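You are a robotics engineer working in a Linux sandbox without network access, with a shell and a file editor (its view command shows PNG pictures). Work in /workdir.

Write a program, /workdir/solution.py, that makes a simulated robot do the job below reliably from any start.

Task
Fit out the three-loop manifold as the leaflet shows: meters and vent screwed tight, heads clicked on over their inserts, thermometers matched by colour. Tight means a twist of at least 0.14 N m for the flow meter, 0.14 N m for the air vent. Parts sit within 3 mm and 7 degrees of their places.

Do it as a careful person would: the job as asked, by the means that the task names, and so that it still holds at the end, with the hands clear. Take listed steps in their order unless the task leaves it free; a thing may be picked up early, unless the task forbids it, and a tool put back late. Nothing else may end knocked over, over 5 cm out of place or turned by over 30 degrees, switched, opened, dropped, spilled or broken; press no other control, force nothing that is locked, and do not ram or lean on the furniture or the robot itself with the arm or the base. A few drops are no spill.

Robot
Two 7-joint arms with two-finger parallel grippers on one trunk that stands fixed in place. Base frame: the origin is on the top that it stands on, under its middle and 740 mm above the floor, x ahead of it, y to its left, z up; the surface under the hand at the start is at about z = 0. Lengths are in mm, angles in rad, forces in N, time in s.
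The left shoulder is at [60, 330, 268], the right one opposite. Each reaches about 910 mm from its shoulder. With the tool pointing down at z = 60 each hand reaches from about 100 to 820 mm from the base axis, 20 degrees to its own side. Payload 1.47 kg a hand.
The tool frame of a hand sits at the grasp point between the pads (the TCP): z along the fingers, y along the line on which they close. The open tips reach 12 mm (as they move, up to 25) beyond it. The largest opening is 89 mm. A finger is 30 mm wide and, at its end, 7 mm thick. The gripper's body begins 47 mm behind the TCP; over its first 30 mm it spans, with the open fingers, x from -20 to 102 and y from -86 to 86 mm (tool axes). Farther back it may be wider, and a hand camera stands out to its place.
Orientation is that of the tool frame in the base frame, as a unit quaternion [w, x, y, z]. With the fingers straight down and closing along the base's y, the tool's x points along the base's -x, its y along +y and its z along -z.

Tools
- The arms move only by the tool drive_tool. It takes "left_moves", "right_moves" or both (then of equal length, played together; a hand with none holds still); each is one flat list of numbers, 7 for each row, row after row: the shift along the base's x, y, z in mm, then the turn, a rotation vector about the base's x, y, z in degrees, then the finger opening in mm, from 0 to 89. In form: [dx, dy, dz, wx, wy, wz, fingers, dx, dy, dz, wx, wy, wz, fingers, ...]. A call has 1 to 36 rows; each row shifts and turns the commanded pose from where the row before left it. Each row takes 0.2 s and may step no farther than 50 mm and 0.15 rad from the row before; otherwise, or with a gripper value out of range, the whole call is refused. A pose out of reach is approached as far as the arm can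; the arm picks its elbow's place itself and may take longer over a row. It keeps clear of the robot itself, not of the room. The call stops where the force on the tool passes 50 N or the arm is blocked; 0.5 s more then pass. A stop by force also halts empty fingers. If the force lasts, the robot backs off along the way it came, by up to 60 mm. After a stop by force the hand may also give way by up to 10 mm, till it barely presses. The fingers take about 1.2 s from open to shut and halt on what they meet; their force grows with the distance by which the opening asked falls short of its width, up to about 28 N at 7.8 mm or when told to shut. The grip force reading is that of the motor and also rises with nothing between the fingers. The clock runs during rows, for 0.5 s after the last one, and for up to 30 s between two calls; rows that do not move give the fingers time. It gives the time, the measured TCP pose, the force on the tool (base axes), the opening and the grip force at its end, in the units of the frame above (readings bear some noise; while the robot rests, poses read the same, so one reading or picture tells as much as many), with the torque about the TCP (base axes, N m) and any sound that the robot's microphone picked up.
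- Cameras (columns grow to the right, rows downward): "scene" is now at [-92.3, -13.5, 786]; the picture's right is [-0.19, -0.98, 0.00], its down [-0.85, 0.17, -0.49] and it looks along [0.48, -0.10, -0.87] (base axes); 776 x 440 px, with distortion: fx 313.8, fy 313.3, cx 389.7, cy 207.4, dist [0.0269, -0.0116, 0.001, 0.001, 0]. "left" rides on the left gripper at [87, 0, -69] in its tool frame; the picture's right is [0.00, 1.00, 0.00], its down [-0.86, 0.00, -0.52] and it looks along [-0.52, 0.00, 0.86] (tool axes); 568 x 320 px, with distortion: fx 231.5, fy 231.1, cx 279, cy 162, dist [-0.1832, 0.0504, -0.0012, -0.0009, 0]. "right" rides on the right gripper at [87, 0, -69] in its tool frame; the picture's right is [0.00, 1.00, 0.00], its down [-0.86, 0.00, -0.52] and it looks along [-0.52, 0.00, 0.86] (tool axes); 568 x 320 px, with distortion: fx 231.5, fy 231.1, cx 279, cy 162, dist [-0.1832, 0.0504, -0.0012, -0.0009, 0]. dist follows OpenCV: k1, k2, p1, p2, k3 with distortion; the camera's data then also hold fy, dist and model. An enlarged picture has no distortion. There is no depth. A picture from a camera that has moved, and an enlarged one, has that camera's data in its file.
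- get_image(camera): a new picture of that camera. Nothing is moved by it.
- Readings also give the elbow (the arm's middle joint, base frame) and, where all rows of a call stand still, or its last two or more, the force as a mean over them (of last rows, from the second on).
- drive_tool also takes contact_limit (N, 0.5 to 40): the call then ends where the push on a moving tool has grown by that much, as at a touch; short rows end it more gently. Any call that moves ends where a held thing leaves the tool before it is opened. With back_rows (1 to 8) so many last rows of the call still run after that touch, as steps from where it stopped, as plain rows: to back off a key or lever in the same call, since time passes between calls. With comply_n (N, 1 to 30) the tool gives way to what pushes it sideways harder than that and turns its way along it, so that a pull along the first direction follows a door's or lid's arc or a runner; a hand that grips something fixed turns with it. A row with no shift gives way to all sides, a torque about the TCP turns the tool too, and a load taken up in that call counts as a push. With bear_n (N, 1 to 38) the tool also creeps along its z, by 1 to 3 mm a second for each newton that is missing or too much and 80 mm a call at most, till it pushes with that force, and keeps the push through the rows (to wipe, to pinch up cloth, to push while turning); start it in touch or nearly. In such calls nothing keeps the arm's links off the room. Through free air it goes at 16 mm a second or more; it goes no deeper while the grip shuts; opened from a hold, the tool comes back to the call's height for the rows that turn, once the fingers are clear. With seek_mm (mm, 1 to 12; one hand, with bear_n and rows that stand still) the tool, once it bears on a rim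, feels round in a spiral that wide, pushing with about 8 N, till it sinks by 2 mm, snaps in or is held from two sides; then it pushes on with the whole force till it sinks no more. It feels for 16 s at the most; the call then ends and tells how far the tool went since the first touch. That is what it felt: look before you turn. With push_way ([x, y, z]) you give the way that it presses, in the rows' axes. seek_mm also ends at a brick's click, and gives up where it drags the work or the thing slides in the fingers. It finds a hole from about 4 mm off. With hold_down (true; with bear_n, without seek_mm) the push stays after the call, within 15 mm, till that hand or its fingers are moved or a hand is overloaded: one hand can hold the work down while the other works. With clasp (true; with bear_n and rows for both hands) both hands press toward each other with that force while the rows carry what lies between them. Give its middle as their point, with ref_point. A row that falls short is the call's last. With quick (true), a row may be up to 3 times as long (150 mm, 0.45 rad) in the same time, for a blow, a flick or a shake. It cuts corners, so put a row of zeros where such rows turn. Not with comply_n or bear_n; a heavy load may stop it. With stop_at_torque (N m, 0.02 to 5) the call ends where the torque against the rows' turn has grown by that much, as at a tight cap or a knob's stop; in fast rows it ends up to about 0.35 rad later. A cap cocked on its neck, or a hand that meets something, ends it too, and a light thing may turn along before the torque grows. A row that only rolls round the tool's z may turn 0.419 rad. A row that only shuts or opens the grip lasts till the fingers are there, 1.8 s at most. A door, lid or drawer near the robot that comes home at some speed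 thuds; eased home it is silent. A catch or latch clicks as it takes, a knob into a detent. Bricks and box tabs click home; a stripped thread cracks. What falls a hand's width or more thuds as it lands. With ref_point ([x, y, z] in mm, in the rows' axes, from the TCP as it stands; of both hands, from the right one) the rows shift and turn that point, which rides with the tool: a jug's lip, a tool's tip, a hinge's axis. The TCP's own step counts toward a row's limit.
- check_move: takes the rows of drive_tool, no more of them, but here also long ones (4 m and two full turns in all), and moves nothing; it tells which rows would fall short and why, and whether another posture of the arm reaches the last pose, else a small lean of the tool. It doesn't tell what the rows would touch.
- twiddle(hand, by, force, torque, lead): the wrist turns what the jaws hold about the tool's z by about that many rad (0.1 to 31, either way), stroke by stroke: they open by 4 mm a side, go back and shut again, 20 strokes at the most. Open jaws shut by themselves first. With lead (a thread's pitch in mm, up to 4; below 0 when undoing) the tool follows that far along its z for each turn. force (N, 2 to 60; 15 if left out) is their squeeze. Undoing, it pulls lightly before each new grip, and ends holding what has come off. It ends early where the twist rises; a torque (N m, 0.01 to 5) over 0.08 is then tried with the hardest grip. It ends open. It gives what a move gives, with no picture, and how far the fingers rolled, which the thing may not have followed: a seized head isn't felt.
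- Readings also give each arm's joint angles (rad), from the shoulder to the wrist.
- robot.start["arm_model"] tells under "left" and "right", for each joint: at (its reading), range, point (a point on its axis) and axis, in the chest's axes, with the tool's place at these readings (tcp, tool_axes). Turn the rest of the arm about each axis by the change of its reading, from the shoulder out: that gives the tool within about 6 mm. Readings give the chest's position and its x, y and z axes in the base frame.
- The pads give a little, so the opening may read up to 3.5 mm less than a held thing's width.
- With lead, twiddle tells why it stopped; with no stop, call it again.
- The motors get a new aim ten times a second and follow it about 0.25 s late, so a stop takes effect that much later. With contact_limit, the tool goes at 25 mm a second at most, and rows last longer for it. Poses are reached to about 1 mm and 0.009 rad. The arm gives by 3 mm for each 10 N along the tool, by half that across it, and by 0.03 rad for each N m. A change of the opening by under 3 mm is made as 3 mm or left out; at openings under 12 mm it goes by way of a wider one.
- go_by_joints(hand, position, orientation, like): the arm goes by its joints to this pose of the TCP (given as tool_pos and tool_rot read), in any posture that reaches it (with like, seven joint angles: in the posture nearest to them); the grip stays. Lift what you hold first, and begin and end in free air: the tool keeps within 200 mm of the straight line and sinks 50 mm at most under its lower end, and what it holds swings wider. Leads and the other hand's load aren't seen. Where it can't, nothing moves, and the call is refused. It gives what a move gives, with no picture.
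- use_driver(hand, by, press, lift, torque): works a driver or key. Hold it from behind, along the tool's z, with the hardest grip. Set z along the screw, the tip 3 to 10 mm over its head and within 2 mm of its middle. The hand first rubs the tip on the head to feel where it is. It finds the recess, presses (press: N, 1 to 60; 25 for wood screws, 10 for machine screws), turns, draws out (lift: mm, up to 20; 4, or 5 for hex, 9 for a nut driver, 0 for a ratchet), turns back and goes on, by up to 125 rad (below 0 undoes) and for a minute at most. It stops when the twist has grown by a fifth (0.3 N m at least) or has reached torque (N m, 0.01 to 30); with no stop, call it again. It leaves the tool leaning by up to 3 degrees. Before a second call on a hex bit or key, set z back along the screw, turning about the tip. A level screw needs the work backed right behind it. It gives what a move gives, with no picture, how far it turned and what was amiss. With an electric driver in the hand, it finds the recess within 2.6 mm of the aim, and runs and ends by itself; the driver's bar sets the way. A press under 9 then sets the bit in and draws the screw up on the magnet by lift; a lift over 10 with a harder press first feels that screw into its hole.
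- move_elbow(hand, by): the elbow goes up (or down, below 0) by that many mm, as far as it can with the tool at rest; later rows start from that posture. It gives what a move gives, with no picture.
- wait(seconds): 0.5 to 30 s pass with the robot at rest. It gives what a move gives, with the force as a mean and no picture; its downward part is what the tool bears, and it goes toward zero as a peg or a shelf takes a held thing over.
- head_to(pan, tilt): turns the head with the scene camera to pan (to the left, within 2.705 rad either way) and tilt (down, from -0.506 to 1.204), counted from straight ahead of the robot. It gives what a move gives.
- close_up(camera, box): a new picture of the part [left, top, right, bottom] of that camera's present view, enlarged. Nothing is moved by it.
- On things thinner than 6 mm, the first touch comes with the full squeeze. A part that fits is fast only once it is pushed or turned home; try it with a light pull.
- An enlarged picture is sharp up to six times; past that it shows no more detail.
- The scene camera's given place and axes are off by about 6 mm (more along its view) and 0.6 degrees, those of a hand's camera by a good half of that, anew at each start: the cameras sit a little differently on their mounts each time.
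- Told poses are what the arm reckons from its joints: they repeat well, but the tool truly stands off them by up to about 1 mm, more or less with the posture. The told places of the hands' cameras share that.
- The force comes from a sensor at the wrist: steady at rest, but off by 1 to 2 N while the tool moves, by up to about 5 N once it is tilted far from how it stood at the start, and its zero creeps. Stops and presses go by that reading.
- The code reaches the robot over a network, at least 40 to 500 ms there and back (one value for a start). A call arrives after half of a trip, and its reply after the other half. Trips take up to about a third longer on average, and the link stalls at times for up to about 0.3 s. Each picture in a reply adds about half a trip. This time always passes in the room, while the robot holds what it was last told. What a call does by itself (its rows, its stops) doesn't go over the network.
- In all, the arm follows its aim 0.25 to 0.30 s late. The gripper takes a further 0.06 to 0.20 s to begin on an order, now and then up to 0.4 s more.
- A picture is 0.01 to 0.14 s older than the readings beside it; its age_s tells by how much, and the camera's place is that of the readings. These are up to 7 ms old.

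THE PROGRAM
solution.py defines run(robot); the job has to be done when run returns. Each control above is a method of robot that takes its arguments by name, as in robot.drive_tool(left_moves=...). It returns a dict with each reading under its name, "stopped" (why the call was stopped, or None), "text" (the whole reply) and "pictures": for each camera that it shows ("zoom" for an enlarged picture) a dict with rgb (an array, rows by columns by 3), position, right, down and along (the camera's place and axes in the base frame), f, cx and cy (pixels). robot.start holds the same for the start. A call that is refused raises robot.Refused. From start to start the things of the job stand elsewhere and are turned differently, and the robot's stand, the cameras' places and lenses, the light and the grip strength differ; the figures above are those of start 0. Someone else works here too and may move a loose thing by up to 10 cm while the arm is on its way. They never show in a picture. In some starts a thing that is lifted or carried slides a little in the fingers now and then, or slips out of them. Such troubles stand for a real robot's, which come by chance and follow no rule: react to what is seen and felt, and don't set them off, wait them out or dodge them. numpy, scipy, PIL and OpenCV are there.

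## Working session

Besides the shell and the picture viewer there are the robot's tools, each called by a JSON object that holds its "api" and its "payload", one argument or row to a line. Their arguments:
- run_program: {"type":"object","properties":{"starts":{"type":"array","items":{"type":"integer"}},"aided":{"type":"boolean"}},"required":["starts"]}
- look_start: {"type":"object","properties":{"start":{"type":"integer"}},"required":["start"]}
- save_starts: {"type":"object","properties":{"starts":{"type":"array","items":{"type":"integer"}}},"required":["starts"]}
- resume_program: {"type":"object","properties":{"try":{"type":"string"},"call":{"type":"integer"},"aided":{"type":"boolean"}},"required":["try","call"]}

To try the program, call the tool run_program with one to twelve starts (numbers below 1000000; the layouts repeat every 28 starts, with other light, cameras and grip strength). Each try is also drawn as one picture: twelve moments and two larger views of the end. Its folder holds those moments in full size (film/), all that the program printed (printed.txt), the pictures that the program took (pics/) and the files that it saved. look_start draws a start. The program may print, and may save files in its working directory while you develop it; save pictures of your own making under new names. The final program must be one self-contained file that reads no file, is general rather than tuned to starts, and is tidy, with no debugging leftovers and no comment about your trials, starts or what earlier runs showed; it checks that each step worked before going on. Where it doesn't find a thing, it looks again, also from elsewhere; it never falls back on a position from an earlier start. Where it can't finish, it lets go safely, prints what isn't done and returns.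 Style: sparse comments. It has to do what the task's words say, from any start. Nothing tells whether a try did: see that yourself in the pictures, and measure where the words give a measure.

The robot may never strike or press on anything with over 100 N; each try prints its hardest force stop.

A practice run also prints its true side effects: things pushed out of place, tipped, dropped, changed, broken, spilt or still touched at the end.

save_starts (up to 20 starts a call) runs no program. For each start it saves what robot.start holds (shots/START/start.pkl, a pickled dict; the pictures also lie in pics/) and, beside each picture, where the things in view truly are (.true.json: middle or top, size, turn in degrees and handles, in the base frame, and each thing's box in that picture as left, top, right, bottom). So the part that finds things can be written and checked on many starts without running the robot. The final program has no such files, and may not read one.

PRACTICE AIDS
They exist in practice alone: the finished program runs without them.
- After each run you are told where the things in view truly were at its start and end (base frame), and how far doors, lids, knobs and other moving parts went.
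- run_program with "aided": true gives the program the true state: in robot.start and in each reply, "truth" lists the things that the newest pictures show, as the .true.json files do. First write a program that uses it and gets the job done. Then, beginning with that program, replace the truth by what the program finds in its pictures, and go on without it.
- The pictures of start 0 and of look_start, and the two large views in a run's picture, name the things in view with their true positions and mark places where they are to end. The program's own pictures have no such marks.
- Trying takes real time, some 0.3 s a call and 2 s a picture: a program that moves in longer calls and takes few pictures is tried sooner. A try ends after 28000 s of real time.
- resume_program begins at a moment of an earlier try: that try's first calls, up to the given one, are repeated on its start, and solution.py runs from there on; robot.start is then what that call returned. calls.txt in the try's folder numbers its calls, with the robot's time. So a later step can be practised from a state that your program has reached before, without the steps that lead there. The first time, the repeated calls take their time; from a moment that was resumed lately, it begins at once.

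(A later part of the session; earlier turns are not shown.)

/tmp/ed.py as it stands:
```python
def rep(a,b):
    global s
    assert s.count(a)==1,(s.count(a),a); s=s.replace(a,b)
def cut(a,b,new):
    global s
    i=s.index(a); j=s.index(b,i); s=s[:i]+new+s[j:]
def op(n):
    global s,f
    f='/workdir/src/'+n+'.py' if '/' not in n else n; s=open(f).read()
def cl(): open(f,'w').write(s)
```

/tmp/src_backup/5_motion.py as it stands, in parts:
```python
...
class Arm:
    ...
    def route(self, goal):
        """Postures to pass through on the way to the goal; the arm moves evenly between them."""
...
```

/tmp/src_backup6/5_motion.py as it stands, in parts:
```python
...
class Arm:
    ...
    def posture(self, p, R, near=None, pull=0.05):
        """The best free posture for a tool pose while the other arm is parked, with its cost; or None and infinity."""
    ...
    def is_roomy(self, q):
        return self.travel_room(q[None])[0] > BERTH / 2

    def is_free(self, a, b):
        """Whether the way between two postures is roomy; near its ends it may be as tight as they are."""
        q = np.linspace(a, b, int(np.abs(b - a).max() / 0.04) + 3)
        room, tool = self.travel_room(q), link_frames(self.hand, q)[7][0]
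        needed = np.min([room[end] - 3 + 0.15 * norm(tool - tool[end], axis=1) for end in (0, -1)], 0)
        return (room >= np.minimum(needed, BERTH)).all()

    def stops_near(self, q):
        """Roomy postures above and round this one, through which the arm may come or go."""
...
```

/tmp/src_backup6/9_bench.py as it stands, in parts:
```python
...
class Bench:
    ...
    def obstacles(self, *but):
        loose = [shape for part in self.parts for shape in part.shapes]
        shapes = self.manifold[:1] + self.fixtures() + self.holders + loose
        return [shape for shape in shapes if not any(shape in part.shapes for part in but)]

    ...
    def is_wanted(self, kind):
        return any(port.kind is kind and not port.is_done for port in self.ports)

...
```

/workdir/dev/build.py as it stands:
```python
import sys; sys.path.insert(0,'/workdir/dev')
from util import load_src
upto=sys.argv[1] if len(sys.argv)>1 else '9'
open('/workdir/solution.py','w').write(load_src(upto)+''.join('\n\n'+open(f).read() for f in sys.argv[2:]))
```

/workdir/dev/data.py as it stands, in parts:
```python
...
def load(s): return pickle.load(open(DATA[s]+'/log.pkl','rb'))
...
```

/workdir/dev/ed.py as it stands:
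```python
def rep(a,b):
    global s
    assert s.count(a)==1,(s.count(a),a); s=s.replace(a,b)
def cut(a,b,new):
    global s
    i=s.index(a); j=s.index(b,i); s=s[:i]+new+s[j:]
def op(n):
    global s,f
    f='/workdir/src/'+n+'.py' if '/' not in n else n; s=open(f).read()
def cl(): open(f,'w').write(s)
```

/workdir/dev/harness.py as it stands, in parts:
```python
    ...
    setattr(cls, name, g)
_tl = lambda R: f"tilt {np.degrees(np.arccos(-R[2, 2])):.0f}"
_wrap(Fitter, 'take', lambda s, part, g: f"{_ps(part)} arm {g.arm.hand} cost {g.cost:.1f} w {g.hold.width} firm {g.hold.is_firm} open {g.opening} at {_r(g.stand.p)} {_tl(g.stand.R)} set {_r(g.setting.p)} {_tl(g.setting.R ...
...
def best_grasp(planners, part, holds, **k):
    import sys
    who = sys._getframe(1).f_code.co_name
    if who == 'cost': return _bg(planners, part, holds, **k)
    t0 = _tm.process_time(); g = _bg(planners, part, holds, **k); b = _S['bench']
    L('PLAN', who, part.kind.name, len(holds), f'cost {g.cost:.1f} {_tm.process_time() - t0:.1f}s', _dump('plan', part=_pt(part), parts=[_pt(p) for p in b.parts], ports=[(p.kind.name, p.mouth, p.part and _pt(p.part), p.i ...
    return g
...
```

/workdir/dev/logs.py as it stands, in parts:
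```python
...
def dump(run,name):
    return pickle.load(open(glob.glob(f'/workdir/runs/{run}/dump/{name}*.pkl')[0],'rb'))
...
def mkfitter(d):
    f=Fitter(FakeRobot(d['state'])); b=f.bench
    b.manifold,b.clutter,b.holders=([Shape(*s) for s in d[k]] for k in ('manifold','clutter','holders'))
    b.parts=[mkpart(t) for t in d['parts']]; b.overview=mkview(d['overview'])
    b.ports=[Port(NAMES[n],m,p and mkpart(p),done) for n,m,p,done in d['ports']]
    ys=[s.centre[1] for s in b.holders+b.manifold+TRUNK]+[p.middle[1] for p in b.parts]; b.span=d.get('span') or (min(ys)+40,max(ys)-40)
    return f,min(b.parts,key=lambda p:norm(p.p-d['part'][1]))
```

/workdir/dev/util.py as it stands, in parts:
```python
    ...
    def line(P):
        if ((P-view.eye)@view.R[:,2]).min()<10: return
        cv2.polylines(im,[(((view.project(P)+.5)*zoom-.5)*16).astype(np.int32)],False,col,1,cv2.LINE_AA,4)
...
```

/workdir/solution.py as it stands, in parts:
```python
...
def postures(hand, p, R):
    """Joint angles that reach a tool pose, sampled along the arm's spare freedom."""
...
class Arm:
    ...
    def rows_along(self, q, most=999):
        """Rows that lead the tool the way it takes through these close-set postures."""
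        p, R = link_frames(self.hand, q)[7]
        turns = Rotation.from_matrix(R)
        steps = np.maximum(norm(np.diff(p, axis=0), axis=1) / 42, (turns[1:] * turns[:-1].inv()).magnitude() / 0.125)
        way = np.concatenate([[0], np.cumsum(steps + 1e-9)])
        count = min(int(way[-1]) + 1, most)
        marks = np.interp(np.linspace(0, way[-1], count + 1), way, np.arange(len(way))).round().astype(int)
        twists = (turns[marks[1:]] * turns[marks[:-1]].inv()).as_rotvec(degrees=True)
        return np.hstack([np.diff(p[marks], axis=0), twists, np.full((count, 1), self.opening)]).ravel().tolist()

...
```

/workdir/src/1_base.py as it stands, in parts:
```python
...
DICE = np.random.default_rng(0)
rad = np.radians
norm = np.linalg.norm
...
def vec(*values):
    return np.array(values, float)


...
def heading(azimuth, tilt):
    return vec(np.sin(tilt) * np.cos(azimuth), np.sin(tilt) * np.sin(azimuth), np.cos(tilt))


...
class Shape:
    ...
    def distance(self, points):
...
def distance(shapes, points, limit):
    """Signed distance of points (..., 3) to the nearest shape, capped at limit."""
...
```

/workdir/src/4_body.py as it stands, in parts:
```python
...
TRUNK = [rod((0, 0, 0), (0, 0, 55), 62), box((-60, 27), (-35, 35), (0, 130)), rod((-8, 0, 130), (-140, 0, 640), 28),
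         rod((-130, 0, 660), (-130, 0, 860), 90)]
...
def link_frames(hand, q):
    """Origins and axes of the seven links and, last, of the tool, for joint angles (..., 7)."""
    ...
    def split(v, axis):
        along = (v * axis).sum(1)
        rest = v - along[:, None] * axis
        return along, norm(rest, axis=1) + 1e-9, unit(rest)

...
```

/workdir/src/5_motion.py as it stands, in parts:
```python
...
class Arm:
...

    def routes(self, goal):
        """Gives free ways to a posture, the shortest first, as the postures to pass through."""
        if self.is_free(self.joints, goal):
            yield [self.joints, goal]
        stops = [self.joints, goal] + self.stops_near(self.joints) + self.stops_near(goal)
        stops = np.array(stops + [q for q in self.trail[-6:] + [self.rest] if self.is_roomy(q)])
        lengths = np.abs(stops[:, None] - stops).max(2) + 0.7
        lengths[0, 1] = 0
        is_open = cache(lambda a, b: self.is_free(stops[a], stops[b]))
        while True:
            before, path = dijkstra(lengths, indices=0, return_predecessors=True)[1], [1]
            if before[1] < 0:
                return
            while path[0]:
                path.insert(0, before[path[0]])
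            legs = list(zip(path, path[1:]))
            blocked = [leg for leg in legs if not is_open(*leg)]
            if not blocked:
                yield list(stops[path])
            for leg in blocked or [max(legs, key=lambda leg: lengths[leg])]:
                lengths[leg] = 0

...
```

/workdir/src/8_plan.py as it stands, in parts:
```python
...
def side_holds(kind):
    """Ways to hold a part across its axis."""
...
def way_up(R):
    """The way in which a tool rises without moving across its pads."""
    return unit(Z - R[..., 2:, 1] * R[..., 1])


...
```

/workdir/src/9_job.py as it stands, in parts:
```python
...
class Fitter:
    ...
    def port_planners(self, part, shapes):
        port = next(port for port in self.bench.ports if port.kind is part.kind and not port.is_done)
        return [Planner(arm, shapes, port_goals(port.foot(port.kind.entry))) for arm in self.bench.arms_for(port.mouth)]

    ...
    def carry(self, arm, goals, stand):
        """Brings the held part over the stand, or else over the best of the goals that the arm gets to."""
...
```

View /workdir/runs/034_start54/film.png

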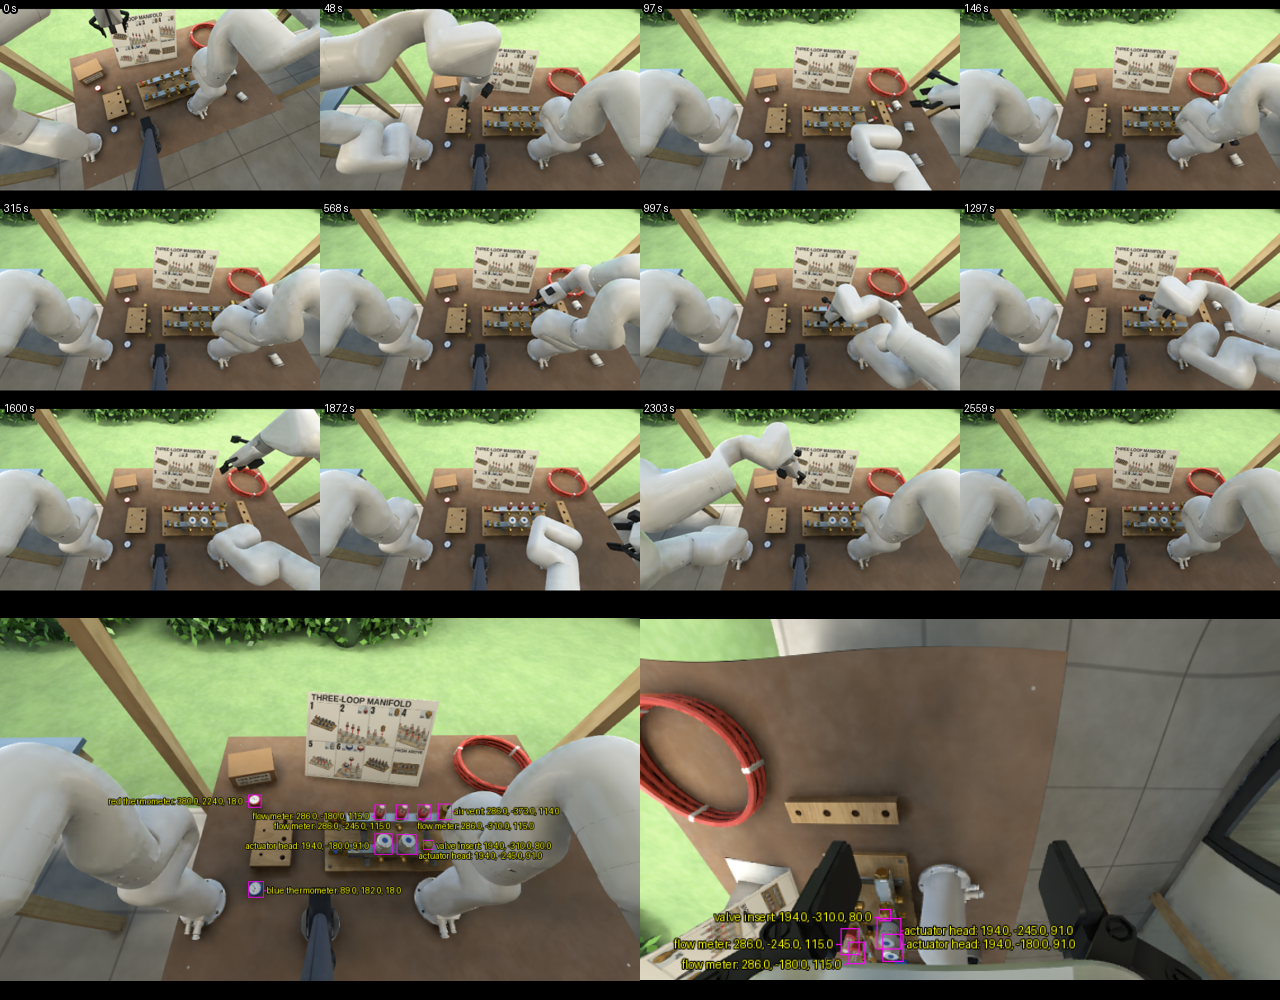

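```bash
cd /workdir && for s in 35 38 54; do grep -A4 STRAY runs/034_start$s/log.txt | cut -c1-250; echo; done; grep -B2 -A3 "48.2 #32 !!" runs/034_start47/log.txt | cut -c1-260; grep -h "ODD\|REFUSED" runs/034_*/log.txt | cut -c1-160 | head
```

```text
 167.8 #98     STRAY r [-0.57, -1.26, -0.72, 2.51, -0.16, 1.64, -1.33] [-1.79, -0.79, -0.03, 2.49, 0.41, 1.78, -2.21] [0.2, 0.6, -0.3] [-0.001, -0.004, 0.003]
 167.8 #98 STEP_ALONG [-1.79, -0.79, -0.03, 2.49, 0.41, 1.78, -2.21]
 177.0 #104     TRAVEL  r [306.0, -174.0, 191.0] dev 0.01 dt 12.4
 179.7 #106     drive r [-0.6, -0.1, -39.4, 0.2, -0.2, 0.0] {'contact_limit': 5} -> [304.5, -174.2, 150.7] gap 27.5 F [-0.1, -0.2, -0.5] 
 179.7 #107 HOLD flow meter sup [0.43, 0.4, 0.4, 0.39, 0.25, 0.2, 0.19, 0.16, 0.17, 0.14, 0.14, 0.15, 0.1, 0.14, 0.16, 0.1] dfoot [0.0, 0.0, 0.0] dang 0.0 before err [-0.1, -0.2, -0.3] Ttilt 0 after err [-0.1, -0.2, -0.3] Ttilt 0 tilt 0.4 hold_107_5

 109.6 #69     STRAY r [-1.48, -1.17, -0.33, 2.75, 0.04, 1.11, -0.71] [-1.11, -1.33, -0.54, 2.74, -0.33, 1.16, -0.36] [0.7, -0.0, -0.2] [-0.001, -0.004, 0.0]
 109.6 #69 STEP_ALONG [-1.11, -1.33, -0.54, 2.74, -0.33, 1.16, -0.36]
 113.7 #72     TRAVEL  r [46.0, -600.0, 311.0] dev 0.03 dt 9.2
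 116.4 #75     TRAVEL  r [228.0, -733.0, 310.0] dev 0.07 dt 2.7
 118.8 #78     TRAVEL  r [414.0, -739.0, 310.0] dev 0.08 dt 2.4

2493.1 #1418     STRAY r [-0.97, -1.17, -0.26, 2.62, -0.07, 1.58, -1.0] [-1.26, -1.13, -0.12, 2.62, 0.09, 1.57, -1.22] [0.4, 0.0, -0.5] [0.0, -0.006, -0.007]
2493.1 #1418 STEP_ALONG [-1.26, -1.13, -0.12, 2.62, 0.09, 1.57, -1.22]
2495.8 #1420     TRAVEL  r [125.0, -506.0, 307.0] dev 0.04 dt 6.1
2495.8 #1421 FIND 1 None 0.0s find_1421_229
2502.5 #1424     TRAVEL  r [585.0, -401.0, 307.0] dev 0.04 dt 6.7

  46.4 #31 STEP_ALONG [1.18, 0.39, 0.03, 1.47, -0.13, 1.16, 0.78]
  46.4 #31   REFUSED left refused: it found no way there; nothing moved from [1.18, 0.391, 0.026, 1.471, -0.131, 1.164, 0.78] to [1.25, 0.332, 0.039, 1.706, -0.153, 1.0, 0.894]
  48.2 #32 !! travel left the left arm has no free way from [1.18, 0.391, 0.026, 1.471, -0.131, 1.164, 0.78] to [1.25, 0.332, 0.039, 1.706, -0.153, 1.0, 0.894] [249.0, -227.0, 207.0]
  48.2 #33   check left hand would fall short: row 2 (row 2: the arm would meet the other arm; short by 4.0 mm and 0.0 rad; no clear posture reaches the last pose from here; it does with the tool turned by [-0.227, 0.122, -0.035] rad about the base axes)
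  48.2 #34   check left hand would fall short: row 10 (row 10: the arm would meet the other arm; short by 4.0 mm and 0.0 rad; no clear posture reaches the last pose from here; it does with the tool turned by [-0.227, 0.122, -0.035] rad about the base axes)
  48.2 #35   check left hand would fall short: row 6 (row 6: the arm would meet the other arm; short by 7.0 mm and 0.0 rad; no clear posture reaches the last pose from here; it does with the tool turned by [-0.227, 0.122, -0.035] rad about the base axes)
 165.8 #107     go_by ODD r [306.8, -422.5, 140.2] from [-0.532, 0.003, 0.367, 2.347, -0.211, 1.475, 1.4] to [0.084, 0.005, -0.249, 2.345, -0.211, 1.477, 1.392]
 650.4 #262     TRAVEL ODD r [337.0, 41.0, 192.0] dev 0.60 dt 7.7 [1.64, 0.02, -0.71, 2.13, 0.01, 0.99, -0.13] [1.04, 0.02, -0.11, 2.13, 0.01, 0.99, -0.13]
 141.0 #96     go_by ODD l [121.7, -112.7, 114.3] from [1.201, 0.014, 0.356, 2.461, -0.85, 0.592, 1.777] to [1.985, 0.015, -0.428, 2.462, -0.838, 0.584, 1.769] 
 141.0 #97     TRAVEL ODD l [122.0, -113.0, 114.0] dev 0.79 dt 14.2 [1.98, 0.01, -0.43, 2.46, -0.84, 0.58, 1.77] [1.2, 0.01, 0.36, 2.46, -0.85, 0.59, 1.78]
 339.2 #154     TRAVEL ODD r [345.0, -210.0, 213.0] dev 0.45 dt 7.0 [0.51, -0.03, -0.69, 2.35, 0.73, 1.66, 0.6] [0.06, -0.03, -0.24, 2.35, 0.74, 1.66, 0.6]
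1231.3 #554     TRAVEL ODD r [345.0, -669.0, 118.0] dev 0.46 dt 3.3 [-1.01, -0.01, -0.0, 2.48, 0.93, 0.61, -1.33] [-0.55, -0.01, -0.47, 2.48, 0.92, 0.6, -1.33]
2183.1 #995     TRAVEL ODD l [194.0, -108.0, 189.0] dev 0.54 dt 3.6 [1.84, 0.01, -0.57, 2.15, 0.0, 0.99, 0.75] [1.3, 0.0, -0.03, 2.15, -0.0, 0.99, 0.75]
 692.6 #267     TRAVEL ODD r [410.0, -277.0, 115.0] dev 0.95 dt 7.0 [0.91, 0.39, -0.76, 2.03, 0.1, 1.46, 2.83] [0.04, 0.3, 0.19, 2.02, -0.14, 1.47, 3.07]
1435.6 #665     TRAVEL ODD r [245.0, 106.0, 212.0] dev 0.40 dt 5.0 [0.84, 0.03, 0.34, 2.05, -0.01, 1.06, 1.44] [1.23, 0.03, -0.06, 2.06, 0.0, 1.05, 1.43]
  45.3 #27   REFUSED left refused: it found no way there; nothing moved from [1.182, 0.391, 0.026, 1.473, -0.133, 1.162, 0.782] to [1.25, 0.332, 0.039, 1.706, -
```

```bash
cd /workdir && python3 - <<'E'
exec(open('dev/ed.py').read())
op('5_motion')
cut('    def routes(self, goal):','        is_open = cache(','''    def stops_between(self, a, b):
        """Roomy postures along and beside the way between two others, each as low as it can be."""
        found = []
        for q in np.linspace(a, b, 5):
            p, R = link_frames(self.hand, q)[7]
            for offset in [0 * Z] + [125 * heading(azimuth, np.pi / 2) for azimuth in rad(np.arange(0, 360, 45))]:
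                column = (self.posture(vec(*(p + offset)[:2], z), R, near=q, pull=1.0)[0] for z in (115, 145, 180, 220))
                found += islice((stop for stop in column if stop is not None and self.is_roomy(stop)), 1)
        return found

    def hazards(self, stops):
        """For the ways between all pairs of postures: how far a held part goes on them high up or over things."""
        p, _ = link_frames(self.hand, np.linspace(stops[:, None], stops[None], 12))[7]
        middles, steps = (p[1:] + p[:-1]) / 2, norm(np.diff(p, axis=0), axis=-1)
        bare = distance(self.obstacles() + TRUNK, middles * (1, 1, 0) + 50 * Z, 60).clip(0) / 60
        return (steps * (1.15 - bare) * middles[..., 2]).sum(0) / 5000

    def routes(self, goal):
        """Gives free ways to a posture, the best first, as the postures to pass through.

        A part is carried low and over the bare table where that can be done.
        """
        if not self.hold and self.is_free(self.joints, goal):
            yield [self.joints, goal]
        stops = [self.joints, goal] + self.stops_near(self.joints) + self.stops_near(goal)
        stops += self.stops_between(self.joints, goal) if self.hold else []
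        stops = np.array(stops + [q for q in self.trail[-6:] + [self.rest] if self.is_roomy(q)])
        lengths = np.abs(stops[:, None] - stops).max(2) + 0.7
        if self.hold:
            lengths += self.hazards(stops)
        else:
            lengths[0, 1] = 0
''')
cl()
E
cat > dev/evalcarry.py <<'E'
import sys,time,glob,pickle
exec(open('/workdir/dev/logs.py').read())
from multiprocessing import Pool
def metrics(arm,route,b):
    q=np.vstack([np.linspace(a,c,60) for a,c in zip(route,route[1:])]); p=link_frames(arm.hand,q)[7][0]
    ds=norm(np.diff(p,axis=0),axis=1); over=distance(b.manifold[1:],p[1:]*(1,1,0)+50*Z,60)<30
    return [ds.sum(),(ds*over).sum(),p[:,2].max(),(ds*p[1:,2]).sum()/ds.sum(),(ds*over*p[1:,2]).sum()/max((ds*over).sum(),1),len(route)-1]
def one(fn):
    d=pickle.load(open(fn,'rb')); f,part=mkfitter(d); b=f.bench; out=[]
    for part in list(b.parts):
        if not b.is_wanted(part.kind) or part.score<.45 or DICE.random()<.5: continue
        g=best_grasp(f.port_planners(part,b.obstacles(part)),part,side_holds(part.kind))
        if g.cost>8: continue
        arm=g.arm; st=dict(b.link.state); b.link.state=st
        hv=lambda s: arm.posture(s.p+s.rise*way_up(s.R),s.R,near=s.q,pull=2.0)[0]
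        a,c=hv(g.stand),hv(g.setting)
        st[arm.hand+'_joint angles']=a; st[arm.other.hand+'_joint angles']=arm.other.rest; st[arm.hand+'_finger_gap']=g.hold.width
        b.parts.remove(part); arm.hold=g.hold
        t0=time.time(); new=next(arm.routes(c),None); dt=time.time()-t0
        arm.hazards=lambda s:0; arm.stops_between=lambda a,b:[]
        old=[a,c] if arm.is_free(a,c) else next(arm.routes(c),None)
        del arm.hazards, arm.stops_between
        if new is not None and old is not None: out.append((fn.split('/')[3],part.kind.name,metrics(arm,old,b),metrics(arm,new,b),dt,link_frames(arm.hand,np.vstack([np.linspace(x,y,30) for x,y in zip(new,new[1:])]))[7][0]-b.manifold[0].centre*(1,1,0)))
        else: print('none',fn,part.kind.name,old is None,new is None)
        arm.hold=None; b.parts.append(part)
    return out
if __name__=='__main__':
    fs=[]
    for r in sorted(glob.glob('/workdir/runs/03[24]_*')):
        a=sorted(glob.glob(r+'/dump/plan_*'),key=lambda f:int(f.split('_')[-2])); fs+=a[len(a)//2:][:1]
    res=sum(Pool(6).map(one,fs),[]); pickle.dump(res,open('/tmp/carry.pkl','wb'))
    print(len(res),'len over zmax zmean zover legs')
    for n in NAMES:
        r=[x for x in res if x[1]==n]
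        if r: print(n,len(r),'old',np.mean([x[2] for x in r],0).round(1),'new',np.mean([x[3] for x in r],0).round(1),'t',round(max(x[4] for x in r),1))
E
nproc; OMP_NUM_THREADS=1 timeout 560 python3 dev/evalcarry.py
```

```text
2
72 len over zmax zmean zover legs
flow meter 3 old [418.1 298.3 295.4 207.5 230.5   2. ] new [318.5 159.2 206.1 155.3 169.7   2.7] t 3.8
air vent 2 old [137.1  62.6 194.9 149.9 172.4   1. ] new [137.1  62.6 194.9 149.9 172.4   1. ] t 2.6
valve insert 13 old [300.8 220.3 203.5 170.5 180.7   1.4] new [310.8 157.4 181.3 147.3 163.3   1.8] t 4.1
actuator head 29 old [825.8 312.1 329.9 231.7 258.6   2.1] new [688.9 239.9 215.  170.3 189.6   3.2] t 14.0
red thermometer 15 old [392.   94.8 201.6 164.7 190.1   1.1] new [389.   81.9 195.9 153.3 183.9   1.6] t 4.0
blue thermometer 10 old [355.5 121.7 183.7 156.8 175.    1.1] new [354.1  97.5 170.8 139.5 161.3   1.7] t 3.3
```

```bash
cd /workdir && cat > dev/plotcarry.py <<'E'
import pickle,numpy as np,cv2
res=pickle.load(open('/tmp/carry.pkl','rb'))
ims=[]
for n in ('flow meter','valve insert','actuator head'):
    im=np.full((700,400,3),255,np.uint8); T=lambda p:(int(200+p[0]*.6),int(350-(p[1]+24)*.6))
    for x in (-46,46): cv2.rectangle(im,T((x-16,-161)),T((x+16,219)),(0,0,0),1)
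    for r in res:
        if r[1]==n:
            for a,b in zip(r[5],r[5][1:]):
                h=np.clip((a[2]-110)/130,0,1); cv2.line(im,T(a),T(b),(int(255*(1-h)),60,int(255*h)),1)
    ims.append(im)
cv2.imwrite('/tmp/carry.png',np.hstack(ims))
E
python3 dev/plotcarry.py
```

```text
(no output)
```

View /tmp/carry.png

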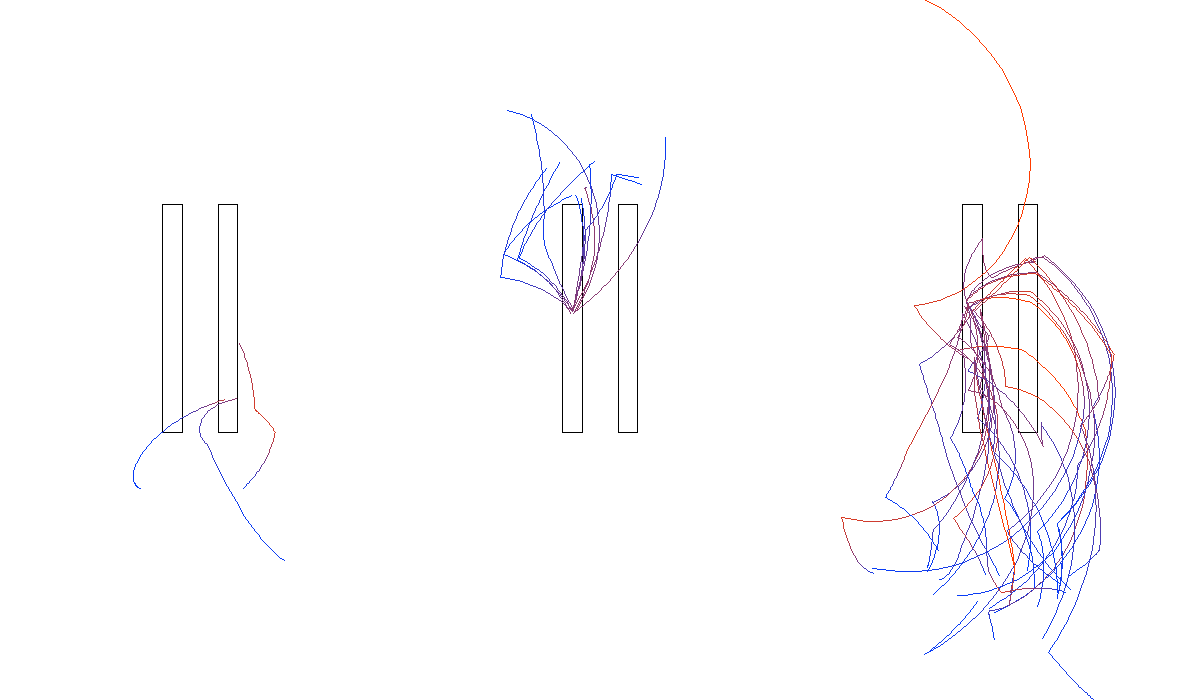

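```bash
cd /workdir && python3 - <<'E'
exec(open('dev/ed.py').read())
op('5_motion')
rep('''        for q in np.linspace(a, b, 5):
            p, R = link_frames(self.hand, q)[7]
            for offset in [0 * Z] + [125 * heading(azimuth, np.pi / 2) for azimuth in rad(np.arange(0, 360, 45))]:
                column = (self.posture(vec(*(p + offset)[:2], z), R, near=q, pull=1.0)[0] for z in (115, 145, 180, 220))
                found += islice((stop for stop in column if stop is not None and self.is_roomy(stop)), 1)
''','''        start, end = link_frames(self.hand, [a, b])[7][0]
        for q, (x, y, _) in zip(np.linspace(a, b, 6), np.linspace(start, end, 6)):
            R = link_frames(self.hand, q)[7][1]
            for aside in (-150, -105, -65, 0, 65, 105, 150):
                column = (self.posture(vec(x + aside, y, z), R, near=q, pull=1.0)[0] for z in (115, 145, 180, 220))
                found += islice((stop for stop in column if stop is not None and self.is_roomy(stop)), 1)
''')
rep('''middles * (1, 1, 0) + 50 * Z, 60).clip(0) / 60
        return (steps * (1.15 - bare) * middles[..., 2]).sum(0) / 5000''','''middles * (1, 1, 0) + 50 * Z, 50).clip(0) / 50
        return (steps * (1.15 - bare) * middles[..., 2]).sum(0) / 2500''')
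cl()
E
OMP_NUM_THREADS=1 timeout 560 python3 dev/evalcarry.py; python3 dev/plotcarry.py
```

```text
80 len over zmax zmean zover legs
flow meter 3 old [418.1 298.3 295.4 207.5 230.5   2. ] new [332.5  98.7 240.6 181.3 183.4   2.3] t 4.2
air vent 4 old [222.4  57.7 197.9 155.4 180.9   1.2] new [208.1  50.9 193.1 148.6 179.4   1.5] t 2.4
valve insert 20 old [296.2 212.  196.1 167.3 178.    1.3] new [369.3 113.4 180.5 138.6 163.6   2.6] t 4.5
actuator head 25 old [838.1 307.8 331.1 232.1 259.6   2.2] new [680.4 255.4 231.8 170.3 198.3   3.4] t 12.7
red thermometer 17 old [372.8  94.4 195.6 162.2 188.4   1.1] new [415.   76.8 196.6 149.7 183.4   1.9] t 3.4
blue thermometer 11 old [316.4 109.4 174.6 151.7 169.3   1. ] new [367.9  74.6 172.1 139.7 161.5   2. ] t 3.5
```

View /tmp/carry.png

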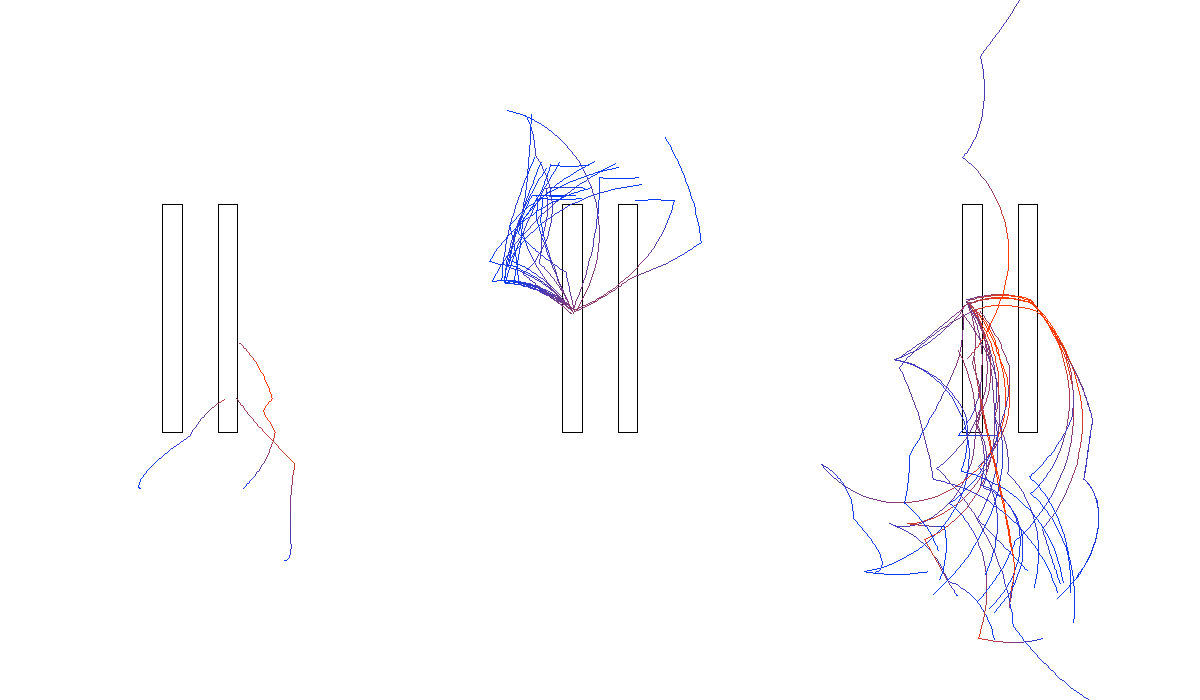

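```bash
cd /workdir && python3 - <<'E'
exec(open('dev/ed.py').read())
op('5_motion')
rep('''        way = np.concatenate([[0], np.cumsum(steps + 1e-9)])
''','''        way = np.concatenate([[0], np.cumsum(steps + 1e-9)]) * (1.8 if self.hold else 1)
''')
rep('''through these close-set postures."""''','''through these close-set postures; slower with a part."""''')
cl()
op('/workdir/dev/harness.py')
rep('np.degrees(np.arccos(-R[2, 2]))','np.degrees(np.arccos(np.clip(-R[2, 2], -1, 1)))')
cl()
E
python3 dev/build.py 9 dev/harness.py && python3 -c "
import ast;ast.parse(open('/workdir/solution.py').read())"; awk 'length > 120 {print FILENAME": "FNR": "length}' src/*.py
```

```text
(no output)
```

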